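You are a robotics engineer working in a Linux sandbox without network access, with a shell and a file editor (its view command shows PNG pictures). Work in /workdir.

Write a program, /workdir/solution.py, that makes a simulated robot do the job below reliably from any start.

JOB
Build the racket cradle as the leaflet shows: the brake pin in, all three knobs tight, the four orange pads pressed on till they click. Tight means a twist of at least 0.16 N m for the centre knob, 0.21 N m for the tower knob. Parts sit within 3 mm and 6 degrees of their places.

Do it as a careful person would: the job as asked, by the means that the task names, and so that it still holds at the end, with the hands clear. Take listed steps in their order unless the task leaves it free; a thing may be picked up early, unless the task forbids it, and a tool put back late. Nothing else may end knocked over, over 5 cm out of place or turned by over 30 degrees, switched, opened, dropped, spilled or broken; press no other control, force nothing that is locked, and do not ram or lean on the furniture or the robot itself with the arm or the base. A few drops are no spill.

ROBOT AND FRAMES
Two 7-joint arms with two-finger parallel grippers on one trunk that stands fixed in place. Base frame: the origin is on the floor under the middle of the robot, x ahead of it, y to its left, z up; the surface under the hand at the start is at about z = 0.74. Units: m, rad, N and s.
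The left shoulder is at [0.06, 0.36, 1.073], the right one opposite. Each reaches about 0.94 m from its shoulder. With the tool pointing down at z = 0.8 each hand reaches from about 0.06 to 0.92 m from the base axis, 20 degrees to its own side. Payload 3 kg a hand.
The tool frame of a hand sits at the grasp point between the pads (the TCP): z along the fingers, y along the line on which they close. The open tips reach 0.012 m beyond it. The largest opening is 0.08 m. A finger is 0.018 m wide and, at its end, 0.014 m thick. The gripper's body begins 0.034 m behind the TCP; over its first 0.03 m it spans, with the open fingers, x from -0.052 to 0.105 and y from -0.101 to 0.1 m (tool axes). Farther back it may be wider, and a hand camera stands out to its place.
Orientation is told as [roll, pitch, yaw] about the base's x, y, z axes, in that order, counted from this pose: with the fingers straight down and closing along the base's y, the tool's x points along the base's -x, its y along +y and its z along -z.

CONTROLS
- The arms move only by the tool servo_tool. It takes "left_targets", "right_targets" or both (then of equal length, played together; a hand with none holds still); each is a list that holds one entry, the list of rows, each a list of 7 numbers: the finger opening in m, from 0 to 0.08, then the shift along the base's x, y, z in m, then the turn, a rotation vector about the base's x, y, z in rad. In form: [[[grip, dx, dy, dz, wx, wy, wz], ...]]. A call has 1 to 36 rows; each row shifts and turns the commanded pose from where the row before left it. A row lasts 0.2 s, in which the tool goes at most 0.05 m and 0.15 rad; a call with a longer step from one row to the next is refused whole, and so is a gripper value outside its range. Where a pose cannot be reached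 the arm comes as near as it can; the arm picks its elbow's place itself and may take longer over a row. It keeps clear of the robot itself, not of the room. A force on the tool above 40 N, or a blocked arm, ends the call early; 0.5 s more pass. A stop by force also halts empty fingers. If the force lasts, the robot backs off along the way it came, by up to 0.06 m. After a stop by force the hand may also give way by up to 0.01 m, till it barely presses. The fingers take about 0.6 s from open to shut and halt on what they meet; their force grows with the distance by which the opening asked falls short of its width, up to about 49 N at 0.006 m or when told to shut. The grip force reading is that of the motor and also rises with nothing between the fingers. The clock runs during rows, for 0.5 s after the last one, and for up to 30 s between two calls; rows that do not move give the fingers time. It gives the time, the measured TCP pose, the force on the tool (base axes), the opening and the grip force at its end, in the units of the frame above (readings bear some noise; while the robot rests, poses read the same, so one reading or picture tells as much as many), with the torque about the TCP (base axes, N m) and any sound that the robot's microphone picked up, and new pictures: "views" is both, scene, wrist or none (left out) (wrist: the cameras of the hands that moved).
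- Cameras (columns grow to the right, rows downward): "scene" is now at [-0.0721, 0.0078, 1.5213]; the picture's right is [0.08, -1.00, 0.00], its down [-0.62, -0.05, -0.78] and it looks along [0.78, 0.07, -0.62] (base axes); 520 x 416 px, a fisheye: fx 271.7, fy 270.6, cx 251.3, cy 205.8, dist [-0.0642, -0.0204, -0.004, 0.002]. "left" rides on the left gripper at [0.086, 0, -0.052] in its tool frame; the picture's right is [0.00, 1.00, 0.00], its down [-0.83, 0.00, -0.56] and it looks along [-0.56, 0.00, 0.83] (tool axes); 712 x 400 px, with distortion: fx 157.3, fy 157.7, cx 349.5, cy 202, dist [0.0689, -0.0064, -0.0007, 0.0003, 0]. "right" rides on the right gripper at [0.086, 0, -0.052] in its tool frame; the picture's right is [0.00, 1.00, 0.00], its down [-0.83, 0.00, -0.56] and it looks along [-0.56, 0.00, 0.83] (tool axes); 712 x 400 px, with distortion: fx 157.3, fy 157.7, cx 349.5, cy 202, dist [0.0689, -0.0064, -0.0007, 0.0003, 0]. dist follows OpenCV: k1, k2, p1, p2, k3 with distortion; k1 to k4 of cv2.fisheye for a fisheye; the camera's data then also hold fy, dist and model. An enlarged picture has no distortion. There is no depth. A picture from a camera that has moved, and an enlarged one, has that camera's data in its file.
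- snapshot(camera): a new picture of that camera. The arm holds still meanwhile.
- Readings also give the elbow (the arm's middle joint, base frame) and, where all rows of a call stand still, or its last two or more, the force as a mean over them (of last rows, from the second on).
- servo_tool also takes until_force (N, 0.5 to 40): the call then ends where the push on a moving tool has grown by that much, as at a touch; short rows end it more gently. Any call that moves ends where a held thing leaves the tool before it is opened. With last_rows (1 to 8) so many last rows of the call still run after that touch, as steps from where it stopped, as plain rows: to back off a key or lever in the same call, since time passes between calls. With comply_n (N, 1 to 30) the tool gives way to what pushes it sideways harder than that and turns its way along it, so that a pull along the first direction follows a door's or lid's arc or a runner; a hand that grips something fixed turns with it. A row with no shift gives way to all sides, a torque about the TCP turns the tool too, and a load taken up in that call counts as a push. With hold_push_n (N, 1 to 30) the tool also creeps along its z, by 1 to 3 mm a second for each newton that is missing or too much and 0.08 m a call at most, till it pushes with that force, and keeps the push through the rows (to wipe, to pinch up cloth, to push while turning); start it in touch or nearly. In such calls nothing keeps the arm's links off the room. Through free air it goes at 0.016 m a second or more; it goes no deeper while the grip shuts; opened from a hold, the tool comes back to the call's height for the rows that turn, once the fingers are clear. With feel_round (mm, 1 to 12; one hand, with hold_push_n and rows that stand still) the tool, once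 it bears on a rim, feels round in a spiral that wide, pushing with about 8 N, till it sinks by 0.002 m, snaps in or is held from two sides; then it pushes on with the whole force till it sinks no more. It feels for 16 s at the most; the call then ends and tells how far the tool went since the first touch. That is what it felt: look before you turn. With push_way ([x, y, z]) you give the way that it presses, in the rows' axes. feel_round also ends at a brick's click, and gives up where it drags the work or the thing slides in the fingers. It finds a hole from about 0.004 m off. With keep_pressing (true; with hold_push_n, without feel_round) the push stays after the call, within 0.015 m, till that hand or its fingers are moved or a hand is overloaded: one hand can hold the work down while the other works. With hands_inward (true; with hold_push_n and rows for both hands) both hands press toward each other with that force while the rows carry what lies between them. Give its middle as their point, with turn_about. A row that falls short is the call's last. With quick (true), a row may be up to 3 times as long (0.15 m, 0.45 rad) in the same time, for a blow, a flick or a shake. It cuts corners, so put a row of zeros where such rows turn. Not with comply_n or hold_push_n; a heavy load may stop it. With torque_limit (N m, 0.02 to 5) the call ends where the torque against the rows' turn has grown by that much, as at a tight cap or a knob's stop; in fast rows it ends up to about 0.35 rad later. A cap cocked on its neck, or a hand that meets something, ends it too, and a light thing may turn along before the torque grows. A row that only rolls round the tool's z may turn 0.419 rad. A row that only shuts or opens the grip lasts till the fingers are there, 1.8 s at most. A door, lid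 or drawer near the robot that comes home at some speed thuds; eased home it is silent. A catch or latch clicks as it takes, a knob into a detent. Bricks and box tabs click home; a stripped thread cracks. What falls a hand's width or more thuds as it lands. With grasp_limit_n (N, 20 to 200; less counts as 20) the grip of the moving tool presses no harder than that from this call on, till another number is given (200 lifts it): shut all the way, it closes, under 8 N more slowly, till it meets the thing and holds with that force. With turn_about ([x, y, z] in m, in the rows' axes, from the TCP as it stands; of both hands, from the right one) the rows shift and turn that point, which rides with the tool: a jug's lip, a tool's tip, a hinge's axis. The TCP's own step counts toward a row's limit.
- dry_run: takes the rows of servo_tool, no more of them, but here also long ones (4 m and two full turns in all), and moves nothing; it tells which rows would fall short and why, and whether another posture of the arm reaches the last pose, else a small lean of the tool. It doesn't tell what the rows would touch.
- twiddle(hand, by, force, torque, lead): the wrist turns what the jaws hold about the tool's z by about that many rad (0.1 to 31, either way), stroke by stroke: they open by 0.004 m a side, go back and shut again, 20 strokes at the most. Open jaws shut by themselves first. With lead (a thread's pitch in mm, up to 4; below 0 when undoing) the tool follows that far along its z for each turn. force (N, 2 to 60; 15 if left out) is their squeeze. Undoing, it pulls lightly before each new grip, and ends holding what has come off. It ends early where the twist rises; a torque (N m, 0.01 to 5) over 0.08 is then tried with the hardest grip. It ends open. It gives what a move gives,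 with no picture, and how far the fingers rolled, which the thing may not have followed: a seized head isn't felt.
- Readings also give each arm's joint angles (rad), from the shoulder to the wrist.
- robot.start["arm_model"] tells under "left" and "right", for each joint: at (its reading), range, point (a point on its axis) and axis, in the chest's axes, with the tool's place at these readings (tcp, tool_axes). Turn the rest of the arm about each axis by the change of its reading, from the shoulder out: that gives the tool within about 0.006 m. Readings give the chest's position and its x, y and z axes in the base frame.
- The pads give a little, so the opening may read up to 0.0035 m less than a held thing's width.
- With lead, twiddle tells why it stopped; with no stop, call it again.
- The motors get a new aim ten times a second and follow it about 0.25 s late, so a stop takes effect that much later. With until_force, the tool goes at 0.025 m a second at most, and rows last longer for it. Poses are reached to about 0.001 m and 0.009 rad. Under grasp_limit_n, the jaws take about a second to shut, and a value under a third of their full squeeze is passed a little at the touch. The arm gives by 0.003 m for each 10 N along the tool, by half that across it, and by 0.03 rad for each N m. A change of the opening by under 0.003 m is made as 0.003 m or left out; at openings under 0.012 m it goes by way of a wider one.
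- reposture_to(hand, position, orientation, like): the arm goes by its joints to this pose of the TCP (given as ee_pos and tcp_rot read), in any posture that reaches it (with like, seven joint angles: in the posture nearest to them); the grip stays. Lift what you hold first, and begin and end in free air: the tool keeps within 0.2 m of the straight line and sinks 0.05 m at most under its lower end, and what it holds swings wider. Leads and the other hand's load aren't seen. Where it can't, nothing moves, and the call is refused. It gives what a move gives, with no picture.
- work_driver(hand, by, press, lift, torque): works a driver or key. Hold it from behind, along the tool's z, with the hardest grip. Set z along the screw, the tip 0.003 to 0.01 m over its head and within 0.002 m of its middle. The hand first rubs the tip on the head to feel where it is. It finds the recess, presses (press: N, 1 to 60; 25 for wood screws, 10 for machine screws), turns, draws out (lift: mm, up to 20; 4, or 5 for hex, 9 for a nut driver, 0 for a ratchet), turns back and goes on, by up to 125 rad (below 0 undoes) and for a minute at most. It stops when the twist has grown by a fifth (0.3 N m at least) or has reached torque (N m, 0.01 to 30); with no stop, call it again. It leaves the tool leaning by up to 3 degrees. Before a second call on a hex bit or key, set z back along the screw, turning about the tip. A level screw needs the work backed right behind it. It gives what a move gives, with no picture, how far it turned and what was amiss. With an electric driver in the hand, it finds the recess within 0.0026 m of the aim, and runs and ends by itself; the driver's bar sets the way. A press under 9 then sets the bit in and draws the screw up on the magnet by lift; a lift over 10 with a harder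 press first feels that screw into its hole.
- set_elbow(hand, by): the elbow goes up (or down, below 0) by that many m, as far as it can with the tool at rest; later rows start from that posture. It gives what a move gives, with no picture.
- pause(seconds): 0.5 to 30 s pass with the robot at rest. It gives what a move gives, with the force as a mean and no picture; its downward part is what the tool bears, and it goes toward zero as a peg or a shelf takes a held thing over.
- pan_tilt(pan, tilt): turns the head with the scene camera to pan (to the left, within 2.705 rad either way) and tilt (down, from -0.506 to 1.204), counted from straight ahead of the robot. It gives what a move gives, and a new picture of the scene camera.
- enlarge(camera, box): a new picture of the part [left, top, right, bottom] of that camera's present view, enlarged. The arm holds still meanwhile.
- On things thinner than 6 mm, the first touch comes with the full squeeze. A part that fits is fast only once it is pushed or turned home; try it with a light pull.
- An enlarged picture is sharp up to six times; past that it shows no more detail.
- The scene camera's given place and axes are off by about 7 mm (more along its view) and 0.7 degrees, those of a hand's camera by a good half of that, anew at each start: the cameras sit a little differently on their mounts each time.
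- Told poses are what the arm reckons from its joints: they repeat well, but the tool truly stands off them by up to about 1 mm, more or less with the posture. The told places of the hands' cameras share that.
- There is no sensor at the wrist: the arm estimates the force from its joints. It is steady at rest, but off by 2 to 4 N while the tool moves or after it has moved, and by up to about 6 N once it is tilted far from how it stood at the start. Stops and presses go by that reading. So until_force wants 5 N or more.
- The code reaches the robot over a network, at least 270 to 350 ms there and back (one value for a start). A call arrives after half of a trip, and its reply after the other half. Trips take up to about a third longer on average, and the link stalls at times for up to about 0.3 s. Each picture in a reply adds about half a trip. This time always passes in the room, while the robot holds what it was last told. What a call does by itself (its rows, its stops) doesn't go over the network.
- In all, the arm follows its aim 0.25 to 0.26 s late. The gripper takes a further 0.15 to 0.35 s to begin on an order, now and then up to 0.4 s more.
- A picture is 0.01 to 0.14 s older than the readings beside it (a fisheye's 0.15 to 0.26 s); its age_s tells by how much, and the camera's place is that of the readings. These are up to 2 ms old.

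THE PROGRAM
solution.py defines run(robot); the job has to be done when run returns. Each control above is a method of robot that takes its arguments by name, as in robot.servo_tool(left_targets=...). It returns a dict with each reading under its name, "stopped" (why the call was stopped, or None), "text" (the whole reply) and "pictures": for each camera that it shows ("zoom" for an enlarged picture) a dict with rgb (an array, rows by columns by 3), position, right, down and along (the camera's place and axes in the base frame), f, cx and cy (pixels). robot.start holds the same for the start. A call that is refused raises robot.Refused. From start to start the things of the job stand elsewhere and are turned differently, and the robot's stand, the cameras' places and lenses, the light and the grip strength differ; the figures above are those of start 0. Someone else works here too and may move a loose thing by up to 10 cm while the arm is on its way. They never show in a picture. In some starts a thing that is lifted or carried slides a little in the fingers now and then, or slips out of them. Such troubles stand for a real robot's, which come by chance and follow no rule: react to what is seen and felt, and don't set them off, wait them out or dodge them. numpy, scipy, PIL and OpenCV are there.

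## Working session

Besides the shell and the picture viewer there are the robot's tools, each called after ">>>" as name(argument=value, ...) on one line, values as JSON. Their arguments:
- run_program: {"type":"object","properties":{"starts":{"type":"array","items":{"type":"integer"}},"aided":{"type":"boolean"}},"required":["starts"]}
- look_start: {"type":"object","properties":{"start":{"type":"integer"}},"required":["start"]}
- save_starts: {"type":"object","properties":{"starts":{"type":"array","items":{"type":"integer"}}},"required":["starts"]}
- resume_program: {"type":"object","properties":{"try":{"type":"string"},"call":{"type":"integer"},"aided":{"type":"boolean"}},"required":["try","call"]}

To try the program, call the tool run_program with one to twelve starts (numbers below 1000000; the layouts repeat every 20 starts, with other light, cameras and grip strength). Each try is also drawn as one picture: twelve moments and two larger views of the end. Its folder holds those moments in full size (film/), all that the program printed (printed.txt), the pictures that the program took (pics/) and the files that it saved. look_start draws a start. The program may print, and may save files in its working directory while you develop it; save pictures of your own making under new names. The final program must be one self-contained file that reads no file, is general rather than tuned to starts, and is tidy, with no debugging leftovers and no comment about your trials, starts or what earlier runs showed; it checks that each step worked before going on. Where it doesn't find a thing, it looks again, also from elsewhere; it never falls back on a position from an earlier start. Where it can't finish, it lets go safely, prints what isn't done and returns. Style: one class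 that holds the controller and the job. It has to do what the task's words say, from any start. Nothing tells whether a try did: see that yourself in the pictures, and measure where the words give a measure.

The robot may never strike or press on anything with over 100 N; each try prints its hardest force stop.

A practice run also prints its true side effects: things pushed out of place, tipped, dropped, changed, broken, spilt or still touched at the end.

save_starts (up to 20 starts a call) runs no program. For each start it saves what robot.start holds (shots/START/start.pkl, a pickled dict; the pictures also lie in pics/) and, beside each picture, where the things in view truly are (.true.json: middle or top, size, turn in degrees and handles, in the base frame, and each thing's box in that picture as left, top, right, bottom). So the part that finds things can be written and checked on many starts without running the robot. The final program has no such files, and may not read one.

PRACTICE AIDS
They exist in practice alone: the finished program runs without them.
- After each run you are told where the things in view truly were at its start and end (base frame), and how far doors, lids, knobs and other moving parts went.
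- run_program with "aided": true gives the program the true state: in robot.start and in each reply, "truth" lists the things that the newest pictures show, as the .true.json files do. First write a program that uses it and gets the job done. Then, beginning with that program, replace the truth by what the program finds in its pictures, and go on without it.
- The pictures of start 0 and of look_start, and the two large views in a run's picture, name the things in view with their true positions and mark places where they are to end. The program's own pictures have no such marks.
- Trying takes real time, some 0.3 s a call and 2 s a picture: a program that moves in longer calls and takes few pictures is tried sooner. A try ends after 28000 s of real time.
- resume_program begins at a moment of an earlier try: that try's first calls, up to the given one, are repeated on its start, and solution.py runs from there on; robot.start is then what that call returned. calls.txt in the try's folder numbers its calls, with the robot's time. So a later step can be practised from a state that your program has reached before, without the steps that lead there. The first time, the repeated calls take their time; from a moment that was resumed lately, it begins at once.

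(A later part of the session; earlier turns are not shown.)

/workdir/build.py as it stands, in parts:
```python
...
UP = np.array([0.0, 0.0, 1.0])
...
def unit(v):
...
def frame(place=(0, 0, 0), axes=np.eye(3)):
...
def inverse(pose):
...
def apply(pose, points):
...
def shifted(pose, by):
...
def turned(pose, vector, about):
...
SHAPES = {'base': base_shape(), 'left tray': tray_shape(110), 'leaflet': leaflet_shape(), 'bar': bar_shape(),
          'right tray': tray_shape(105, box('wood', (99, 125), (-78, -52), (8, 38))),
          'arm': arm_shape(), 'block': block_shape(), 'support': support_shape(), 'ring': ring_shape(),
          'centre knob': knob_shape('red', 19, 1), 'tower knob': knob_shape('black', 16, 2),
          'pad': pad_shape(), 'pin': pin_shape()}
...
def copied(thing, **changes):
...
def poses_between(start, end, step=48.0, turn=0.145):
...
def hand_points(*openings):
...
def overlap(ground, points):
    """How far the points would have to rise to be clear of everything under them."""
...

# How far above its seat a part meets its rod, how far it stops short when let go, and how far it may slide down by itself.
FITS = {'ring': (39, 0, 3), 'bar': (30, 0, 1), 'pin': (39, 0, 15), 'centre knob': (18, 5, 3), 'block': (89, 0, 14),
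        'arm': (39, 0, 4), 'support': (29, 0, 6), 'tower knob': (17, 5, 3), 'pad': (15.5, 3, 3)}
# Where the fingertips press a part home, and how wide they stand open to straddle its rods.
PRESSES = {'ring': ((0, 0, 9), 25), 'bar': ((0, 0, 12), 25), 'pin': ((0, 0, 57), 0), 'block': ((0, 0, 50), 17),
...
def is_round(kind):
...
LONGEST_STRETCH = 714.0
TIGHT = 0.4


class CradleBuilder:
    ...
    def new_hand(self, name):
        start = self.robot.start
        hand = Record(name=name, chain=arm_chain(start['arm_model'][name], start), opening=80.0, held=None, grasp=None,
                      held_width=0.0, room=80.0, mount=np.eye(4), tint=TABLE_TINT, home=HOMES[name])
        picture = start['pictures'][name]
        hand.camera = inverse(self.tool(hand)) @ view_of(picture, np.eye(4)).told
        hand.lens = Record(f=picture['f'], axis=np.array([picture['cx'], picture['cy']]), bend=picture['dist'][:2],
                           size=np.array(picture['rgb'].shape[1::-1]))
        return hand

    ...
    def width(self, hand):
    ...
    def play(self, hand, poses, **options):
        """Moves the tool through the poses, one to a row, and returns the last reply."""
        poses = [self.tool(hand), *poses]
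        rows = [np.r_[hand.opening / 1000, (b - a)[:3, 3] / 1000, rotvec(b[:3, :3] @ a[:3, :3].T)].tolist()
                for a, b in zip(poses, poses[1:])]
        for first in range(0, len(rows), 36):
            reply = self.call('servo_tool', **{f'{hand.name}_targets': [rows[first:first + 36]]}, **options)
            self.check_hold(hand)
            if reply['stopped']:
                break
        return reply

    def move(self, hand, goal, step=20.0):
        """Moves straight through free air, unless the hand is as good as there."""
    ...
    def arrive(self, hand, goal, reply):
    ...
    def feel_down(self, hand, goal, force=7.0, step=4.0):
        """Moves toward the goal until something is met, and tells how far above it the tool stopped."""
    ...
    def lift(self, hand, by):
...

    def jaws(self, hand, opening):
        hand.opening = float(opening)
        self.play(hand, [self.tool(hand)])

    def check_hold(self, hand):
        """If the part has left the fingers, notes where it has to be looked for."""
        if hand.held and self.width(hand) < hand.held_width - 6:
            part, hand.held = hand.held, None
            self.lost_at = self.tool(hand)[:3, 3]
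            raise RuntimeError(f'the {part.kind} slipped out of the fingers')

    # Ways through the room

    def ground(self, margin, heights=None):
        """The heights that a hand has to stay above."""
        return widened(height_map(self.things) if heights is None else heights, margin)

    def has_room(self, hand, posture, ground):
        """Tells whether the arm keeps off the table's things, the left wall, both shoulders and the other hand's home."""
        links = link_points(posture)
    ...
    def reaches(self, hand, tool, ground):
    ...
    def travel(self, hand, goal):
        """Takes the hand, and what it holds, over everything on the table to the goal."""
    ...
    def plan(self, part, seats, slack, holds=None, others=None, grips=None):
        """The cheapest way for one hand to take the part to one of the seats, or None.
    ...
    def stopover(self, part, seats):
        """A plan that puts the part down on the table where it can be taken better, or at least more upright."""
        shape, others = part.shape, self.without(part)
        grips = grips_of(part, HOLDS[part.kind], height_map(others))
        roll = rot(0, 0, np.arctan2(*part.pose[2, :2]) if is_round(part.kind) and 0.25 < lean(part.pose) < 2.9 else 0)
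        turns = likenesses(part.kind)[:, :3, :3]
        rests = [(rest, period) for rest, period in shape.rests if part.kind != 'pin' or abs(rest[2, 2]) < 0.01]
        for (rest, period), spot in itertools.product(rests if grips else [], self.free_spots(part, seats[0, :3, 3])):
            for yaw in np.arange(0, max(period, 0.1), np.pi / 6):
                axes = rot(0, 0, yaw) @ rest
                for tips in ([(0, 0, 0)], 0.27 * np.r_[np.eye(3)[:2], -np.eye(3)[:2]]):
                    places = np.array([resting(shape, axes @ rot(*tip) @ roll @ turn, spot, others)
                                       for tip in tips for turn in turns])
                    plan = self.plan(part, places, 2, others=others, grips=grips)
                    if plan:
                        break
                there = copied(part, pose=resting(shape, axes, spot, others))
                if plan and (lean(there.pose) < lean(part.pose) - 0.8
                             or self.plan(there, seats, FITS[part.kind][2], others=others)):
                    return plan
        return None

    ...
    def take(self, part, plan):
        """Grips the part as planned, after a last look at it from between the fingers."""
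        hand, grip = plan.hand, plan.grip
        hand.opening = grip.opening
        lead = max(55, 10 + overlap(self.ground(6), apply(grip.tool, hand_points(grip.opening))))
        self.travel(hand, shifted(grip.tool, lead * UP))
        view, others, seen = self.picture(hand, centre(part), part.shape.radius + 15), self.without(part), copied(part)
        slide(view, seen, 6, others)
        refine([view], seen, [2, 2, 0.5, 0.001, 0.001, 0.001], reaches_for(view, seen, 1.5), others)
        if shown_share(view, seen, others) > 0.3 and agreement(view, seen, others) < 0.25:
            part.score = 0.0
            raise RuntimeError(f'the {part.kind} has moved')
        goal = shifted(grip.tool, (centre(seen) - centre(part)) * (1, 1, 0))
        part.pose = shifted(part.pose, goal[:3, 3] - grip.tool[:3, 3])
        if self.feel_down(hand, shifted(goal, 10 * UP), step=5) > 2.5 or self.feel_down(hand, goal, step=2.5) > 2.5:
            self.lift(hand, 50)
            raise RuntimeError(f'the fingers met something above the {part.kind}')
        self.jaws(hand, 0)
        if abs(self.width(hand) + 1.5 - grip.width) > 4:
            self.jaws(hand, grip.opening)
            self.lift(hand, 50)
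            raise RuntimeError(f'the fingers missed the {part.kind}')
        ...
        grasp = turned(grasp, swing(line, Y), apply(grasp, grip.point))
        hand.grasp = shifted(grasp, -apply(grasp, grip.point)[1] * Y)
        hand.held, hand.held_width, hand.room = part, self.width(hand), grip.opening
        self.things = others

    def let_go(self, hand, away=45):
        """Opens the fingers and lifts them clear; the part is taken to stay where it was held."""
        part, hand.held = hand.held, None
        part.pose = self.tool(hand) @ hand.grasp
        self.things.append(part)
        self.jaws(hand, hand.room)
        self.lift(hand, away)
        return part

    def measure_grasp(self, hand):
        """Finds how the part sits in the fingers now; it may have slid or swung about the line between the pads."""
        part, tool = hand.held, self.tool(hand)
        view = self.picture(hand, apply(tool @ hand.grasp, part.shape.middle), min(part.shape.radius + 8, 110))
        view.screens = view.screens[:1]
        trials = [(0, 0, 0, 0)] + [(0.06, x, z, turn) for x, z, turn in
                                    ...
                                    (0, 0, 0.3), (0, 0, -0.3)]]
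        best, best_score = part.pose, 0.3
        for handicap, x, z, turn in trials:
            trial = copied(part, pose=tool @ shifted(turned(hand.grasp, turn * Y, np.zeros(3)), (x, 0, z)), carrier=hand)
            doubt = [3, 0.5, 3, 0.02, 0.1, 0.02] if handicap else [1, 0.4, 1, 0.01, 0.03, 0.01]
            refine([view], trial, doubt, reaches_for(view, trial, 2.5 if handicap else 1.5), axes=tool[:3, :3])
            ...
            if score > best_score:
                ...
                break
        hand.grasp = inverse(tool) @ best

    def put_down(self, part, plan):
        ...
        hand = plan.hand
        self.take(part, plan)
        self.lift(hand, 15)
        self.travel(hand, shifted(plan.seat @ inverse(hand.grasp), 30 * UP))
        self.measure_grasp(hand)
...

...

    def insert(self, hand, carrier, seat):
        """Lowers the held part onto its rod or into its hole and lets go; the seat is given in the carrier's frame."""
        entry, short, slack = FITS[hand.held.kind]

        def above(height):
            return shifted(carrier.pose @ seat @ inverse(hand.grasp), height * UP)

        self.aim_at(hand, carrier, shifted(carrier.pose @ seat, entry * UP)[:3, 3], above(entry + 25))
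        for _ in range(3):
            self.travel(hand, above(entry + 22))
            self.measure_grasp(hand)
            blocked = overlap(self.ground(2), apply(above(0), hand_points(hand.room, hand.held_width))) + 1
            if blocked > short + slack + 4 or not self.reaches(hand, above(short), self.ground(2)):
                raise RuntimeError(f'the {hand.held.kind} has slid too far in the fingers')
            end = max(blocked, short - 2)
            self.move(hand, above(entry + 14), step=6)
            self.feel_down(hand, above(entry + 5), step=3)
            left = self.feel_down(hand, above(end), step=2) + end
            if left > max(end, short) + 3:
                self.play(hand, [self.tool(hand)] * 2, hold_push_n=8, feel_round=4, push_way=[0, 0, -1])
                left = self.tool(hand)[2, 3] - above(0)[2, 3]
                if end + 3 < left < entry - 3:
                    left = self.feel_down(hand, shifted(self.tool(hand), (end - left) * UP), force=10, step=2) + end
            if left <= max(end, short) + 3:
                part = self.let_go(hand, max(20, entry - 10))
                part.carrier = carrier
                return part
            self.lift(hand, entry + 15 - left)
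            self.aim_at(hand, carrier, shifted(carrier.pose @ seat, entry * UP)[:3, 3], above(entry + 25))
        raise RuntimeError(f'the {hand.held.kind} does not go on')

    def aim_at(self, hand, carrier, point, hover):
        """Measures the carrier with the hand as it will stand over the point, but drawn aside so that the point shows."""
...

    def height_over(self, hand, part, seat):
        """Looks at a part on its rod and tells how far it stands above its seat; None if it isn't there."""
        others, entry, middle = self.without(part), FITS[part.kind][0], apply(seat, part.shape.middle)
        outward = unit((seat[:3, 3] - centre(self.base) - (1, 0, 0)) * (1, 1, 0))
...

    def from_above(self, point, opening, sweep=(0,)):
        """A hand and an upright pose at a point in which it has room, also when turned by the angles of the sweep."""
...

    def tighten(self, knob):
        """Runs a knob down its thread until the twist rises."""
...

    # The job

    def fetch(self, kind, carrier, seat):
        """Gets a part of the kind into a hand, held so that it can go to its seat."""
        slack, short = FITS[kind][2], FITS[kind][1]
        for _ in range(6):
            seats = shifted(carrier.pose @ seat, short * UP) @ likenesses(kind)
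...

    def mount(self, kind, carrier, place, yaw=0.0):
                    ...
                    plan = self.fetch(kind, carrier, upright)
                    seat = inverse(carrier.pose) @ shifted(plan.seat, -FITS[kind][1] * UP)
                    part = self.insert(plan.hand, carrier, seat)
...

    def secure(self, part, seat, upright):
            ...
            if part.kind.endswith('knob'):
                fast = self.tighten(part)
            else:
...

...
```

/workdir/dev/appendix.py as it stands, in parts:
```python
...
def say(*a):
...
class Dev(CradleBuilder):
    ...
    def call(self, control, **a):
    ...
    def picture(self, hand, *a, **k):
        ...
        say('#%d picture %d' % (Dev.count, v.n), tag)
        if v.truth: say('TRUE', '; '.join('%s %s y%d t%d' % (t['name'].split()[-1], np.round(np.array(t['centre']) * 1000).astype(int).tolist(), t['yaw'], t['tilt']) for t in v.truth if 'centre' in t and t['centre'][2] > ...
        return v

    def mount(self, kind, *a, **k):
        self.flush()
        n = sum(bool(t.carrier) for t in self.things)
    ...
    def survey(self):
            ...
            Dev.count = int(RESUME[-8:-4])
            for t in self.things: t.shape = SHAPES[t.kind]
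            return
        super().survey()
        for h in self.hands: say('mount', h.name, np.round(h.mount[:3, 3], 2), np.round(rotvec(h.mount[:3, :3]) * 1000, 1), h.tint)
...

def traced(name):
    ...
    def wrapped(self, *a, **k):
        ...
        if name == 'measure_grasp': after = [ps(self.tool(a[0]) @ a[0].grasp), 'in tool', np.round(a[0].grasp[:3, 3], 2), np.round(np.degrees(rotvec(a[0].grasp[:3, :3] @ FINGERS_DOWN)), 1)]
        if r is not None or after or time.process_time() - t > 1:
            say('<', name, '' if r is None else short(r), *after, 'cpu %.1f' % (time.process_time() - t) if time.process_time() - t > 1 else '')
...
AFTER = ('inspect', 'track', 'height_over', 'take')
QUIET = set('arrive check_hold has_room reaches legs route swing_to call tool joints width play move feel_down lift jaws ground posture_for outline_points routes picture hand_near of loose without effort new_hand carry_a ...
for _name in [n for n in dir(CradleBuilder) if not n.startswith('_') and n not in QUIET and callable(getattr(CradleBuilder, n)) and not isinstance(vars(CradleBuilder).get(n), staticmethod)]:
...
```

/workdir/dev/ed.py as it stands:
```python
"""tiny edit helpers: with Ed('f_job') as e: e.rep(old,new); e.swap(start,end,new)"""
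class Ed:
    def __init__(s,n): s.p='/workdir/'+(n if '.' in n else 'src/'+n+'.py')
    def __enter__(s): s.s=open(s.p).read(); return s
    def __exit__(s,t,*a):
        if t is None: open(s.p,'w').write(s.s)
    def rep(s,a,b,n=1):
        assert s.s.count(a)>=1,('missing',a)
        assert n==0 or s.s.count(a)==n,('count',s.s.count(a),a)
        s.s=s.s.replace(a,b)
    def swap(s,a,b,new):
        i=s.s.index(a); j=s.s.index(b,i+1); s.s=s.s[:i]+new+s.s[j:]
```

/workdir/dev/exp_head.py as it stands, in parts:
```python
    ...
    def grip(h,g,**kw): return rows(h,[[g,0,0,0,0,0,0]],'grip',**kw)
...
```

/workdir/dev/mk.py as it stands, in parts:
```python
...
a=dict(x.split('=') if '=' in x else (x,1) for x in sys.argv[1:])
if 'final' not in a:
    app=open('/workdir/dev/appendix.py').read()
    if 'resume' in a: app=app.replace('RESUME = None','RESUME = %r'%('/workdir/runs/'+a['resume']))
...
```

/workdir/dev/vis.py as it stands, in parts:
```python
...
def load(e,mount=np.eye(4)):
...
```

```bash
cd /workdir && python dev/lg.py 020_start1 6 9 | grep -v "< plan\|< inspect\|{uf: 7.0} .*Tz[-0-9.]* *$" | cut -c1-260
```

```text
=== STEP 6 arm resume at call 196 cpu 1
TRUE bar [578, 127, 839] y-51 t0; block [672, 12, 826] y-51 t0; block [483, 243, 826] y-49 t0
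TRUE bar [578, 127, 839] y-51 t0; block [672, 12, 826] y-51 t0; block [483, 243, 826] y-49 t0
TRUE bar [578, 127, 839] y-51 t0; block [672, 12, 826] y-51 t0; block [483, 243, 826] y-49 t0
TRUE bar [578, 127, 839] y-51 t0; block [672, 12, 826] y-51 t0; block [483, 243, 826] y-49 t0; arm [546, 268, 958] y129 t0
< track True bar(579.2 127.8 789.0|y129.5 l0.1) s0.85
TRUE bar [578, 127, 839] y-51 t0; block [672, 12, 826] y-51 t0; block [483, 243, 826] y-49 t0; arm [498, 228, 941] y129 t0
< measure_grasp  (478.8 251.9 913.4|y129.3 l0.2) in tool [-0.26  9.78 12.42] [  0.3  -0.1 -89.7]
#215 t557 l 23 {uf: 7.0} (483.5 243.9 901.5|y40.1 s0.2) w47.4 F[0, 0, 2] Tz0.08 stopped in row 5 (left hand): TOUCH
#216 t564 l 2 {'hold_push_n': 8, 'feel_round': 4, 'push_way': [0, 0, -1]} (482.7 242.9 863.8|y39.7 s0.2) w47.4 F[0, -2, 1] Tz-0.04 stopped in row 2 (left hand): it sank and bears again, or is held from two sides the left tool went since the first touch: [-0.00
< insert arm(476.7 250.6 851.4|y129.4 l0.3) s0.79
TRUE bar [578, 127, 839] y-51 t0; block [672, 12, 826] y-51 t0; block [483, 243, 826] y-49 t0; arm [498, 225, 879] y130 t7
< track True bar(579.2 127.9 789.0|y129.5 l0.1) s0.85
< height_over -0.30 arm(477.3 252.0 854.3|y129.7 l6.6) s0.79
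=== STEP 7 arm resume at call 221 cpu 4
TRUE bar [578, 127, 839] y-51 t0; block [672, 12, 826] y-51 t0; block [483, 243, 826] y-49 t0; arm [498, 225, 879] y130 t7
TRUE bar [578, 127, 839] y-51 t0; block [672, 12, 826] y-51 t0; block [483, 243, 826] y-49 t0; arm [498, 225, 879] y130 t7
TRUE bar [578, 127, 839] y-51 t0; block [672, 12, 826] y-51 t0; block [483, 243, 826] y-49 t0; arm [498, 225, 879] y130 t7
TRUE bar [578, 127, 839] y-51 t0; block [672, 12, 826] y-51 t0; arm [702, -20, 959] y-50 t0; block [483, 243, 826] y-49 t0; arm [498, 225, 879] y130 t7
< track True bar(578.6 127.6 789.0|y129.6 l0.1) s0.85
TRUE bar [578, 127, 839] y-51 t0; block [672, 12, 826] y-51 t0; arm [660, 28, 940] y-50 t0; block [483, 243, 826] y-49 t0; arm [498, 225, 879] y130 t7
< measure_grasp  (680.5 4.1 912.0|y-50.1 l0.3) in tool [ 4.37  0.55 13.06] [ 0.   0.1 -0.4]
< insert arm(680.5 4.2 850.9|y-50.8 l0.2) s0.84
TRUE bar [578, 127, 839] y-51 t0; block [672, 12, 826] y-51 t0; arm [660, 29, 879] y-51 t1; block [483, 243, 826] y-49 t0; arm [498, 225, 879] y130 t7
< track True bar(579.1 127.8 789.0|y129.5 l0.1) s0.85
< height_over -0.15 arm(680.6 4.7 851.2|y-50.9 l0.6) s0.84
=== STEP 8 support resume at call 245 cpu 6
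TRUE bar [578, 127, 839] y-51 t0; block [672, 12, 826] y-51 t0; arm [660, 29, 879] y-51 t1; block [483, 243, 826] y-49 t0; arm [498, 225, 879] y130 t7
TRUE bar [578, 127, 839] y-51 t0; block [672, 12, 826] y-51 t0; arm [660, 29, 879] y-51 t1; block [483, 243, 826] y-49 t0; arm [498, 225, 879] y130 t7
TRUE bar [578, 127, 839] y-51 t0; block [672, 12, 826] y-51 t0; arm [660, 29, 879] y-51 t1; block [483, 243, 826] y-49 t0; arm [498, 225, 879] y130 t7
TRUE bar [578, 127, 839] y-51 t0; block [672, 12, 826] y-51 t0; arm [660, 29, 879] y-51 t1; support [508, 213, 956] y129 t0; block [483, 243, 826] y-49 t0; arm [498, 225, 879] y130 t7
< track True bar(579.8 128.3 789.0|y129.7 l0.1) s0.85
TRUE bar [578, 127, 839] y-51 t0; block [672, 12, 826] y-51 t0; arm [660, 29, 879] y-51 t1; support [489, 237, 939] y129 t0; block [483, 243, 826] y-49 t0; arm [498, 225, 879] y130 t7
< measure_grasp  (477.2 253.6 912.4|y129.4 l0.6) in tool [51.21  1.14 41.23] [  -0.8   -0.4 -179.9]
< insert support(477.6 251.0 861.3|y129.9 l0.4) s0.77
TRUE bar [578, 127, 839] y-51 t0; block [672, 12, 826] y-51 t0; arm [660, 29, 879] y-51 t1; support [491, 233, 889] y130 t7; block [483, 243, 826] y-49 t0; arm [498, 225, 879] y130 t7
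< track True bar(579.4 128.1 789.0|y129.5 l0.1) s0.85
< height_over 2.02 support(477.3 251.9 865.4|y130.0 l6.5) s0.77
=== STEP 9 support resume at call 271 cpu 8
TRUE bar [578, 127, 839] y-51 t0; block [672, 12, 826] y-51 t0; arm [660, 29, 879] y-51 t1; support [491, 233, 889] y130 t7; block [483, 243, 826] y-49 t0; arm [498, 225, 879] y130 t7
TRUE bar [578, 127, 839] y-51 t0; block [672, 12, 826] y-51 t0; arm [660, 29, 879] y-51 t1; support [491, 233, 889] y130 t7; block [483, 243, 826] y-49 t0; arm [498, 225, 879] y130 t7
TRUE bar [578, 127, 839] y-51 t0; block [672, 12, 826] y-51 t0; arm [660, 29, 879] y-51 t1; support [491, 233, 889] y130 t7; block [483, 243, 826] y-49 t0; arm [498, 225, 879] y130 t7
TRUE bar [578, 127, 839] y-51 t0; block [672, 12, 826] y-51 t0; arm [660, 29, 879] y-51 t1; support [491, 233, 889] y130 t7; block [483, 243, 826] y-49 t0; arm [498, 225, 879] y130 t7; support [710, -31, 1002] y-51 t0
< track True bar(579.4 127.9 789.0|y129.4 l0.1) s0.85
TRUE bar [578, 127, 839] y-51 t0; block [672, 12, 826] y-51 t0; arm [660, 29, 879] y-51 t1; support [491, 233, 889] y130 t7; block [483, 243, 826] y-49 t0; arm [498, 225, 879] y130 t7; support [668, 20, 939] y-50 t0
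< measure_grasp  (681.3 6.0 913.7|y-50.6 l0.7) in tool [-49.86   0.66  40.57] [-0.3 -0.6  0.2]
#291 t696 l 19 {uf: 7.0} (648.8 42.5 930.8|y-50.5 s0.5) w18.0 F[0, 0, 1] Tz0.10 stopped in row 6 (left hand): TOUCH
#292 t702 l 2 {'hold_push_n': 8, 'feel_round': 4, 'push_way': [0, 0, -1]} (647.8 43.3 902.6|y-51.1 s0.6) w18.0 F[0, -1, 1] Tz0.15 stopped in row 2 (left hand): it sank and bears again, or is held from two sides the left tool went since the first touch: [-0.000
< insert support(679.9 4.6 862.5|y-51.3 l1.3) s0.71
TRUE bar [578, 127, 839] y-51 t0; block [672, 12, 826] y-51 t0; arm [660, 29, 879] y-51 t2; support [491, 233, 889] y130 t7; block [483, 243, 826] y-49 t0; arm [498, 225, 879] y130 t7; support [666, 20, 888] y-51 t2
< track True bar(579.2 127.7 789.0|y129.4 l0.1) s0.85
< height_over 0.52 support(681.0 3.9 862.5|y-51.2 l2.4) s0.71
```

```bash
cd /workdir && python dev/lg.py 020_start1 10 10 | grep -v "TRUE\|< inspect" | cut -c1-230 | head -60
```

```text
=== STEP 10 tower knob resume at call 297 cpu 10
< plan plan[left c0.57 take(520.9 -248.3 762.2|y-25.6 s0.0) w32 o46 early0.0 seat(477.4 251.3 877.8|y-5.6 l0.1)]
< plan plan[right c0.74 take(759.8 -309.4 761.2|y59.7 s0.1) w32 o46 early0.6 seat(477.4 251.3 877.8|y24.4 l0.1)]
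< plan plan[left c0.53 take(522.1 -247.5 763.8|y-25.7 s11.5) w32 o46 early0.3 seat(477.4 251.3 877.8|y-5.6 l0.1)]
#305 t727 l 10 {uf: 7.0} (520.8 -247.1 773.9|y-25.7 s11.5) w45.9 F[-1, -3, 2] Tz0.21
#306 t729 l 5 {uf: 7.0} (522.2 -247.2 764.2|y-25.7 s11.6) w45.9 F[0, -1, 4] Tz0.15
< track True bar(578.9 127.9 789.0|y129.4 l0.1) s0.85
< measure_grasp  (474.8 252.5 913.6|y-5.8 l0.5) in tool [ 4.98  0.29 13.05] [ -1.4  11.9 -14.6]
#316 t746 l 3 {uf: 7.0} (479.0 251.1 908.3|y-20.3 s12.0) w29.8 F[0, -2, 1] Tz0.24
#317 t748 l 9 {uf: 7.0} (479.1 250.4 904.6|y-20.4 s12.0) w29.8 F[1, -2, 1] Tz0.25 stopped in row 5 (left hand): TOUCH
#318 t753 l 2 {'hold_push_n': 8, 'feel_round': 4, 'push_way': [0, 0, -1]} (476.9 250.3 895.5|y-20.4 s12.2) w29.1 F[1, -3, 1] Tz0.25 stopped in row 2 (left hand): it sank and bears again, or is held from two sides the left tool wen
#319 t755 l 2 {uf: 10} (476.9 250.4 895.5|y-20.4 s12.2) w29.1 F[-1, -2, 8] Tz0.22
< track True bar(578.3 128.1 789.0|y129.8 l0.1) s0.85
< measure_grasp  (474.7 251.9 911.7|y-5.1 l0.7) in tool [ 6.54  0.8  12.16] [ -1.3  12.7 -14.7]
#328 t765 l 4 {uf: 7.0} (479.3 248.8 908.0|y-19.9 s12.5) w29.1 F[0, -1, 1] Tz0.13
#329 t767 l 9 {uf: 7.0} (479.5 248.6 904.5|y-19.9 s12.5) w29.1 F[1, -1, 1] Tz0.08 stopped in row 4 (left hand): TOUCH
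#330 t774 l 2 {'hold_push_n': 8, 'feel_round': 4, 'push_way': [0, 0, -1]} (475.7 249.6 895.5|y-19.9 s12.5) w29.1 F[0, -2, 4] Tz0.09 stopped in row 2 (left hand): it sank and bears again, or is held from two sides the left tool wen
#331 t776 l 2 {uf: 10} (475.7 249.6 895.5|y-19.9 s12.5) w29.1 F[0, -2, 3] Tz0.11 stopped in row 2 (left hand): TOUCH
< track True bar(577.8 128.1 789.0|y130.0 l0.1) s0.85
< measure_grasp  (475.3 250.7 912.6|y-5.2 l0.4) in tool [ 6.91  0.85 11.95] [ -1.7  13.3 -14.6]
#340 t786 l 3 {uf: 7.0} (478.6 248.4 907.9|y-19.4 s13.3) w29.1 F[0, 0, 0] Tz0.12
#341 t788 l 9 {uf: 7.0} (479.0 248.5 904.7|y-19.5 s13.6) w29.1 F[-1, -2, 3] Tz0.01 stopped in row 4 (left hand): TOUCH
#342 t796 l 2 {'hold_push_n': 8, 'feel_round': 4, 'push_way': [0, 0, -1]} (474.7 249.6 895.4|y-19.5 s13.3) w29.1 F[0, -2, 0] Tz-0.02 stopped in row 2 (left hand): it sank and bears again, or is held from two sides the left tool we
#343 t798 l 2 {uf: 10} (474.7 249.7 895.4|y-19.5 s13.3) w29.1 F[0, -1, 1] Tz0.00 stopped in row 2 (left hand): TOUCH
! RuntimeError the tower knob slipped out of the fingers
! RuntimeError the tower knob slipped out of the fingers
> recover
> overlook [543.9, 225.9, 945.5] [-70, 0, 340] [tower knob]
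#348 t804 l 3  (545.2 219.2 938.8|y-19.0 s14.2) w0.0 F[0, -2, 2] Tz0.20 stopped in row 1 (left hand): the held thing left the tool
! RuntimeError the left arm stopped: stopped in row 1 (left hand): the held thing left the tool; the commanded pose is now the measured one
! RuntimeError the left arm stopped: stopped in row 1 (left hand): the held thing left the tool; the commanded pose is now the measured one
! RuntimeError the left arm stopped: stopped in row 1 (left hand): the held thing left the tool; the commanded pose is now the measured one
> recover
> overlook [543.9, 225.9, 945.5] [-70, 0, 340] [tower knob]
> overlook [666.3, 462.7, 746.0] [-70, 0, 340] [tower knob]
> overlook [649.9, -204.8, 759.0] [-70, 0, 340] [tower knob]
< search  cpu 1.7
< plan plan[right c0.30 take(759.5 -309.0 761.2|y60.4 s0.1) w32 o46 early0.5 seat(474.8 250.6 877.8|y10.0 l0.1)]
< plan plan[right c0.32 take(759.1 -309.1 761.2|y58.5 s0.1) w32 o46 early1.2 seat(474.8 250.6 877.8|y10.0 l0.1)]
#363 t831 r 9 {uf: 7.0} (760.4 -307.6 771.1|y58.5 s0.2) w45.6 F[1, 0, 4] Tz0.11
#364 t833 r 5 {uf: 7.0} (758.9 -309.7 760.9|y58.5 s0.2) w45.6 F[2, 2, 3] Tz0.03
< track False bar(577.8 128.1 789.0|y130.0 l0.1) s0.85
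> find_cradle right
< track True base(584.0 132.7 740.0|y125.9 l0.0) s0.66
< track True bar(584.5 132.4 789.0|y125.5 l0.1) s0.85
< track True bar(585.1 131.9 789.0|y125.4 l0.1) s0.85
< measure_grasp  (492.2 262.6 911.6|y5.1 l0.9) in tool [-0.91  0.24 13.44] [-0.2  0.6 60.2]
#377 t855 r 4 {uf: 7.0} (492.2 262.2 911.7|y65.6 s1.1) w29.8 F[2, -3, 7] Tz0.02
#378 t856 r 10 {uf: 7.0} (491.9 262.2 911.5|y65.6 s1.2) w29.1 F[3, -1, 0] Tz-0.04 stopped in row 4 (right hand): TOUCH
#379 t874 r 2 {'hold_push_n': 8, 'feel_round': 4, 'push_way': [0, 0, -1]} (491.1 263.8 911.0|y65.1 s1.1) w29.1 F[2, -1, 10] Tz-0.21  the right tool went since the first touch: [-0.0012, 0.0018, -0.0003]
< track True bar(584.9 132.1 789.0|y125.4 l0.1) s0.85
< measure_grasp  (491.7 261.8 912.8|y5.0 l0.8) in tool [-0.23 -0.34 13.33] [-0.4  1.4 60.5]
#386 t881 r 3 {uf: 7.0} (491.6 262.5 911.2|y66.0 s1.4) w29.1 F[1, 0, 6] Tz-0.18
#387 t883 r 10 {uf: 7.0} (491.7 262.7 911.2|y65.6 s1.6) w29.1 F[1, 0, 0] Tz-0.19 stopped in row 5 (right hand): TOUCH
#388 t900 r 2 {'hold_push_n': 8, 'feel_round': 4, 'push_way': [0, 0, -1]} (491.5 264.6 910.9|y65.6 s1.8) w29.1 F[0, -2, 9] Tz-0.10  the right tool went since the first touch: [-0.0002, 0.0014, -0.0002]
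< track True bar(585.2 132.1 789.0|y125.4 l0.1) s0.85
< measure_grasp  (491.6 262.0 913.0|y4.9 l0.5) in tool [ 0.74 -0.04 12.77] [ 0.1  1.5 60.8]
#395 t909 r 4 {uf: 7.0} (492.7 262.9 910.7|y66.2 s1.6) w29.1 F[1, 2, 4] Tz-0.07 stopped in row 4 (right hand): TOUCH
#396 t910 r 10 {uf: 7.0} (492.7 263.0 910.7|y66.2 s1.6) w29.1 F[2, 3, 5] Tz-0.07 stopped in row 4 (right hand): TOUCH
#397 t928 r 2 {'hold_push_n': 8, 'feel_round': 4, 'push_way': [0, 0, -1]} (492.0 264.7 910.4|y65.9 s1.6) w29.1 F[3, -4, 11] Tz-0.15  the right tool went since the first touch: [-0.0007, 0.0017, -0.0004]
```

```bash
cd /workdir && grep -A9 "#343 " runs/020_start1/log.txt | grep -v TRUE | cut -c1-150; grep -B1 -A1 "TRUE.*knob" runs/020_start1/log.txt | grep -o "#[0-9]* picture [0-9]* [a-z_/]*\|knob \[[^;]*\|bar \[[^;]*" | head -24 | paste - - - | cut -c1-140
```

```text
    #343 t798 servo_t l 2 {'until_force': 10} (474.7 249.7 895.4 | yaw -19.5 slant 13.3) w29.1 F[0, -1, 1] Tz0.00 q3 0.07 ey341 stopped in row 2 (left
    #344 t799 servo_t l 2  (474.3 248.0 907.4 | yaw -19.7 slant 12.4) w29.1 F[6, -10, -25] Tz0.01 q3 0.09 ey344  
    > aim_at left bar(577.8 128.1 789.0 | yaw 130.0 lean 0.1) s0.85 [474.8, 250.6, 889.8] (478.3 248.5 928.0 | yaw -19.6 slant 13.5)
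      #345 t800 servo_t l 2  (473.1 248.4 940.9 | yaw -19.7 slant 12.6) w29.5 F[7, -7, -22] Tz0.02 q3 0.09 ey350  
      #346 t802 servo_t l 3  (535.5 234.5 954.6 | yaw -20.0 slant 13.4) w30.1 F[-18, 17, 8] Tz-0.59 q3 0.07 ey342  
      #347 t803 servo_t l 1  (543.9 225.9 945.5 | yaw -19.1 slant 14.3) w9.3 F[-1, 4, 3] Tz0.02 q3 0.08 ey339  
      ! RuntimeError the tower knob slipped out of the fingers
    ! RuntimeError the tower knob slipped out of the fingers
  > recover
  > fetch tower knob bar(577.8 128.1 789.0 | yaw 130.0 lean 0.1) s0.85 (160.0 0.0 84.0 | yaw 0.0 lean 0.0)
#311 picture 28 insert/aim_at	bar [578, 127, 839] y-51 t0	knob [539, 229, 938] y-95 t0
#314 picture 29 insert/measure_grasp	bar [578, 127, 839] y-51 t0	knob [476, 251, 921] y-95 t0
#323 picture 30 insert/aim_at	bar [577, 127, 839] y-50 t0	knob [539, 228, 938] y-88 t0
#326 picture 31 insert/measure_grasp	bar [577, 127, 839] y-50 t0	knob [477, 250, 919] y-87 t0
#335 picture 32 insert/aim_at	bar [577, 127, 839] y-50 t0	knob [540, 227, 937] y-87 t0
#338 picture 33 insert/measure_grasp	bar [577, 127, 839] y-50 t0	knob [478, 249, 919] y-87 t1
#350 picture 34 fetch/search/overlook	bar [585, 133, 839] y-55 t0	knob [492, 263, 889] y-117 t0
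#352 picture 35 fetch/search/overlook	bar [585, 133, 839] y-55 t0	knob [492, 263, 889] y-117 t0
```

```bash
cd /workdir && python - <<'E'
import json,glob,collections
S=collections.defaultdict(set)
for f in glob.glob('shots/*/pics/*.true.json'):
    for t in json.load(open(f))['things']:
        if 'size' in t and t.get('tilt')==0: S[t['name']].add(tuple(t['size']))
for k,v in S.items(): print(k,sorted(v)[:4],len(v))
E
python dev/show.py 020_start1 28 29 raw
```

```text
cradle base [(0.2, 0.12, 0.079)] 1
thrust ring [(0.046, 0.044, 0.009)] 1
turntable bar [(0.36, 0.045, 0.1)] 1
tower block [(0.046, 0.032, 0.05)] 1
shoulder arm [(0.09, 0.198, 0.056)] 1
head support [(0.069, 0.026, 0.054)] 1
centre knob [(0.038, 0.038, 0.018)] 1
tower knob [(0.032, 0.032, 0.018)] 1
shoulder pad [(0.024, 0.024, 0.027)] 1
brake pin [(0.018, 0.018, 0.057)] 1
```

```bash
cd /workdir && python - <<'E'
import sys; sys.path.insert(0,'dev')
from ed import Ed
with Ed('e_reach') as e:
    e.swap("# How far above its seat a part meets","# Where the fingertips",'''# Heights above its seat: where a part meets its rod, below which it is surely on, where it stops short of the seat
# until it is screwed or pressed on; and how much sooner than that it may be let go, to slide down by itself.
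FITS = {kind: Record(entry=entry, on=on, short=short, slack=slack) for kind, (entry, on, short, slack) in {
    'ring': (39, 14, 0, 3), 'bar': (30, 6, 0, 1), 'pin': (39, 19, 0, 15), 'centre knob': (18, 12, 6, 3),
    'block': (89, 25, 0, 14), 'arm': (39, 15, 0, 4), 'support': (29, 8.5, 0, 6), 'tower knob': (17, 12.5, 7, 3),
    'pad': (15.5, 11, 3, 3)}.items()}
''')
with Ed('f_job') as e:
    e.rep("held_width=0.0, room=80.0,","held_width=0.0, bias=np.zeros(3), room=80.0,")
    e.rep("""            self.check_hold(hand)
            if reply['stopped']:""","""            self.check_hold(hand, reply)
            if reply['stopped']:""")
    e.rep("""        self.check_hold(hand)
        self.arrive(hand, goal, reply)""","""        self.check_hold(hand, reply)
        self.arrive(hand, goal, reply)""")
    e.swap("    def check_hold(","    # Ways through",'''    def check_hold(self, hand, reply):
        """If the part has left the fingers, notes where it has to be looked for."""
        if hand.held and (self.width(hand) < hand.held_width - 6 or 'left the tool' in (reply['stopped'] or '')):
            part, hand.held = hand.held, None
            self.lost_at = self.tool(hand)[:3, 3]
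            self.jaws(hand, hand.room)
            raise RuntimeError(f'the {part.kind} slipped out of the fingers')

''')
    e.rep('''    def jaws(self, hand, opening):''','''    def draw_up(self, hand, by):
        """Lifts the held part gently; tells whether it came free."""
        poses = poses_between(self.tool(hand), shifted(self.tool(hand), by * UP), step=3)
        return not self.play(hand, poses, until_force=14)['stopped']

    def jaws(self, hand, opening):''')
    e.rep("FITS[part.kind][2], others=others","FITS[part.kind].slack, others=others")
    e.rep('''        hand.grasp = shifted(grasp, -apply(grasp, grip.point)[1] * Y)
        hand.held, hand.held_width, hand.room = part, self.width(hand), grip.opening
        self.things = others
''','''        hand.grasp = shifted(grasp, -apply(grasp, grip.point)[1] * Y)
        hand.held, hand.held_width, hand.room = part, self.width(hand), grip.opening
        self.things = others
        self.gauge_grasp(hand)
        if not self.draw_up(hand, 15):
            self.let_go(hand)
            raise RuntimeError(f'the {part.kind} is caught')

    def gauge_grasp(self, hand):
        """Measures the part just gripped; as its height is still known, this also tells how the camera misjudges depth."""
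        expected, hand.bias = apply(hand.grasp, hand.held.shape.middle), np.zeros(3)
        self.measure_grasp(hand)
        seen, axes = apply(hand.grasp, hand.held.shape.middle), self.tool(hand)[:3, :3]
        way = unit(seen - hand.camera[:3, 3])
        weighted = axes @ way / np.square([0.7, 0.7, 0.35])
        hand.bias = way * np.clip(weighted @ axes @ (seen - expected) / (weighted @ axes @ way + 0.1), -4, 4)
        hand.grasp = shifted(hand.grasp, -hand.bias)
''')
    e.rep('''        best, best_score = part.pose, 0.3
        for handicap, x, z, turn in trials:
            trial = copied(part, pose=tool @ shifted(turned(hand.grasp, turn * Y, np.zeros(3)), (x, 0, z)), carrier=hand)
''','''        before = shifted(hand.grasp, hand.bias)
        best, best_score = tool @ before, 0.3
        for handicap, x, z, turn in trials:
            trial = copied(part, pose=tool @ shifted(turned(before, turn * Y, np.zeros(3)), (x, 0, z)), carrier=hand)
''')
    e.rep("doubt = [3, 0.5, 3, 0.02, 0.1, 0.02] if handicap else [1, 0.4, 1, 0.01, 0.03, 0.01]","doubt = [3, 0.5, 3, 0.02, 0.1, 0.02] if handicap else [2, 0.5, 2, 0.01, 0.03, 0.02]")
    e.rep("        hand.grasp = inverse(tool) @ best\n","        hand.grasp = shifted(inverse(tool) @ best, -hand.bias)\n")
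    e.rep("""        self.take(part, plan)
        self.lift(hand, 15)
""","""        self.take(part, plan)
""")
    e.rep("""                self.take(part, plan)
                self.lift(plan.hand, 15)
""","""                self.take(part, plan)
""")
    e.swap("    def insert(self","    def aim_at(",'''    def insert(self, hand, carrier, seat):
        """Lowers the held part onto its rod or into its hole and lets go; the seat is given in the carrier's frame."""
        fit = FITS[hand.held.kind]

        def above(height):
            return shifted(carrier.pose @ seat @ inverse(hand.grasp), height * UP)

        def height():
            return self.tool(hand)[2, 3] - above(0)[2, 3]

        for _ in range(4):
            self.aim_at(hand, carrier, apply(carrier.pose @ seat, np.zeros(3)) + fit.entry * UP, above(fit.entry + 25))
            self.travel(hand, above(fit.entry + 22))
            self.measure_grasp(hand)
            end = max(fit.short - 1, 1 + overlap(self.ground(2), apply(above(0), hand_points(hand.room, hand.held_width))))
            if end > fit.on or not self.reaches(hand, above(end), self.ground(2)):
                raise RuntimeError(f'the {hand.held.kind} has slid too far in the fingers')
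            self.move(hand, above(fit.entry + 14), step=6)
            self.feel_down(hand, above(fit.entry + 5), step=3)
            self.feel_down(hand, above(end), step=2)
            if height() > fit.on:
                self.play(hand, [self.tool(hand)] * 2, hold_push_n=8, feel_round=4, push_way=[0, 0, -1])
                if max(fit.on, end + 3) < height() < fit.entry - 3:
                    self.feel_down(hand, shifted(self.tool(hand), (end - height()) * UP), force=10, step=2)
            if height() < fit.on + 1 or not self.draw_up(hand, fit.entry + 12 - height()):
                part = self.let_go(hand, 20 if is_round(hand.held.kind) else 35)
                part.carrier = carrier
                return part
        raise RuntimeError(f'the {hand.held.kind} does not go on')

''')
    e.rep("FITS[part.kind][0]","FITS[part.kind].entry",0)
    e.rep("        slack, short = FITS[kind][2], FITS[kind][1]\n","        slack, short = FITS[kind].slack, FITS[kind].short\n")
    e.rep("-FITS[kind][1] * UP","-FITS[kind].short * UP")
    e.swap("    def tighten(","    # The job",'''    def tighten(self, knob, height):
        """Runs a knob down its thread, in strokes that keep the fingers clear of its neighbours, till the twist rises."""
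        opening = 2 * knob.shape.corners[:, 0].max() + 15
        hand, tool = self.from_above(apply(knob.pose, (0, 0, 18)) - height * UP, opening, np.linspace(0, -STROKE, 5))
        hand.opening = opening
        self.travel(hand, shifted(tool, (height + 25) * UP))
        self.feel_down(hand, shifted(tool, (height + 10) * UP), step=4)
        self.feel_down(hand, shifted(tool, height * UP), step=2.5)
        for _ in range(30):
            reply = self.call('twiddle', hand=hand.name, by=STROKE, force=25, torque=TIGHT, lead=1.25)
            hand.opening = self.width(hand)
            if 'torque asked for' in reply['text']:
                break
            self.move(hand, frame(np.r_[tool[:2, 3], self.tool(hand)[2, 3]], tool[:3, :3]))
        self.lift(hand, 25)
        return 'torque asked for' in reply['text']

''')
    e.rep("fast = self.tighten(part)","fast = self.tighten(part, height)")
    e.rep("TIGHT = 0.4\n","TIGHT = 0.4\nSTROKE = 2.0\n")
with Ed('dev/appendix.py') as e:
    e.swap("        if v.truth: say('TRUE'","        return v","""        if v.truth:
            now = {(t['name'].split()[-1], tuple(np.round(np.array(t['centre']) * 1000).astype(int).tolist()), int(t['yaw']), int(t['tilt'])) for t in v.truth if 'centre' in t}
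            if getattr(Dev, 'truths', None) and now - Dev.truths: say('TRUE', '; '.join('%s %s y%d t%d' % t for t in now - Dev.truths))
            Dev.truths = getattr(Dev, 'truths', set()) | now
""")
    e.rep("            for t in self.things: t.shape = SHAPES[t.kind]\n","            for t in self.things: t.shape = SHAPES[t.kind]\n            for h in self.hands: h.bias = getattr(h, 'bias', np.zeros(3))\n")
    e.rep("        if r is not None or after","        if name == 'gauge_grasp': after = ['bias', np.round(a[0].bias, 2), 'in tool', np.round(a[0].grasp[:3, 3], 2)]\n        if r is not None or after")
    e.rep("QUIET = set('arrive ","QUIET = set('arrive draw_up ")
E
python dev/mk.py
```

```text
built 2004 lines {}
```

>>> resume_program(try="runs/020_start1", call=297, aided=true)

```text
start 1: the program ran to its end; ended at 1942 s after 473 calls; force stops 4, the hardest at 45 N; side effects: none; picture: runs/021_start1/film.png
truly, at the start (base frame, m): cradle base middle [0.577, 0.127, 0.78], turned 130.0 degrees; thrust ring middle [0.752, -0.205, 0.752], turned 90.0 degrees; turntable bar middle [0.775, 0.134, 0.79], turned -103.0 degrees; brake pin middle [0.537, -0.184, 0.757], turned -10.0 degrees; tower block middle [0.68, -0.149, 0.773], turned -90.0 degrees; shoulder arm middle [0.754, 0.459, 0.776], turned -1.0 degrees; head support middle [0.543, 0.518, 0.775], turned -91.0 degrees; tower block middle [0.596, -0.308, 0.773], turned -159.0 degrees; shoulder arm middle [0.639, 0.462, 0.776], turned -1.0 degrees; head support middle [0.541, 0.413, 0.775], turned -91.0 degrees; centre knob middle [0.691, -0.286, 0.757], turned 3.0 degrees; tower knob middle [0.521, -0.248, 0.757], turned -101.0 degrees; shoulder pad middle [0.528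, -0.111, 0.761], turned -97.0 degrees; shoulder pad middle [0.622, -0.201, 0.761], turned -138.0 degrees; tower knob middle [0.759, -0.309, 0.757], turned 178.0 degrees; shoulder pad middle [0.529, -0.302, 0.761], turned 27.0 degrees
truly, at the end (base frame, m): cradle base middle [0.577, 0.127, 0.78], turned 130.0 degrees; thrust ring middle [0.577, 0.128, 0.784], turned -159.0 degrees; turntable bar middle [0.578, 0.127, 0.839], turned -51.0 degrees; brake pin middle [0.542, 0.169, 0.792], turned 172.0 degrees; tower block middle [0.672, 0.011, 0.826], turned -51.0 degrees; shoulder arm middle [0.66, 0.027, 0.879], turned -51.0 degrees; head support middle [0.489, 0.235, 0.888], turned 125.0 degrees; tower block middle [0.484, 0.243, 0.826], turned -49.0 degrees; shoulder arm middle [0.497, 0.228, 0.879], turned 129.0 degrees; head support middle [0.666, 0.019, 0.888], turned -55.0 degrees; centre knob middle [0.577, 0.127, 0.81], turned -58.0 degrees; tower knob middle [0.679, 0.003, 0.882], turned 79.0 degrees; shoulder pad middle [0.587, 0.256, 0.905], turned -59.0 degrees; shoulder pad middle [0.45, 0.145, 0.905], turned -106.0 degrees; tower knob middle [0.477, 0.251, 0.882], turned 162.0 degrees; shoulder pad middle [0.699, -0.247, 0.76], turned 95.0 degrees
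tower knob: the tower knob slipped out of the fingers; trying again
tower knob: the tower knob slipped out of the fingers; trying again
tower knob: no way is found to take the tower knob; trying again
pad: the pad is not on its seat; trying again
pad: the pad has slid too far in the fingers; trying again
the right arm finds no way
pad: the pad has moved; trying again
pad: the left arm stopped: stopped in row 1 (left hand): the force on the tool passed its limit at 40 N (the readings are from after the stop); the commanded pose is now the measured one; trying again
pad: the left arm stopped: stopped in row 1 (left hand): the force on the tool passed its limit at 40 N (the readings are from after the stop); the commanded pose is now the measured one; trying again
pad: the left arm stopped: stopped in row 1 (left hand): the force on the tool passed its limit at 40 N (the readings are from after the stop); the commanded pose is now the measured one; trying again
pad: the fingers missed the pad; trying again
pad: the fingers missed the pad; trying again
pad: the fingers missed the pad; trying again
pad: the fingers met something above the pad; trying again
pad: the fingers met something above the pad; trying again
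pad: the fingers met something above the pad; trying again
pad: the fingers met something above the pad; trying again
pad: the fingers met something above the pad; trying again
Stopped: the pad could not be put on. Not done: pad, pad.
calls 770 clock 1942 cpu 40 MB 138
```

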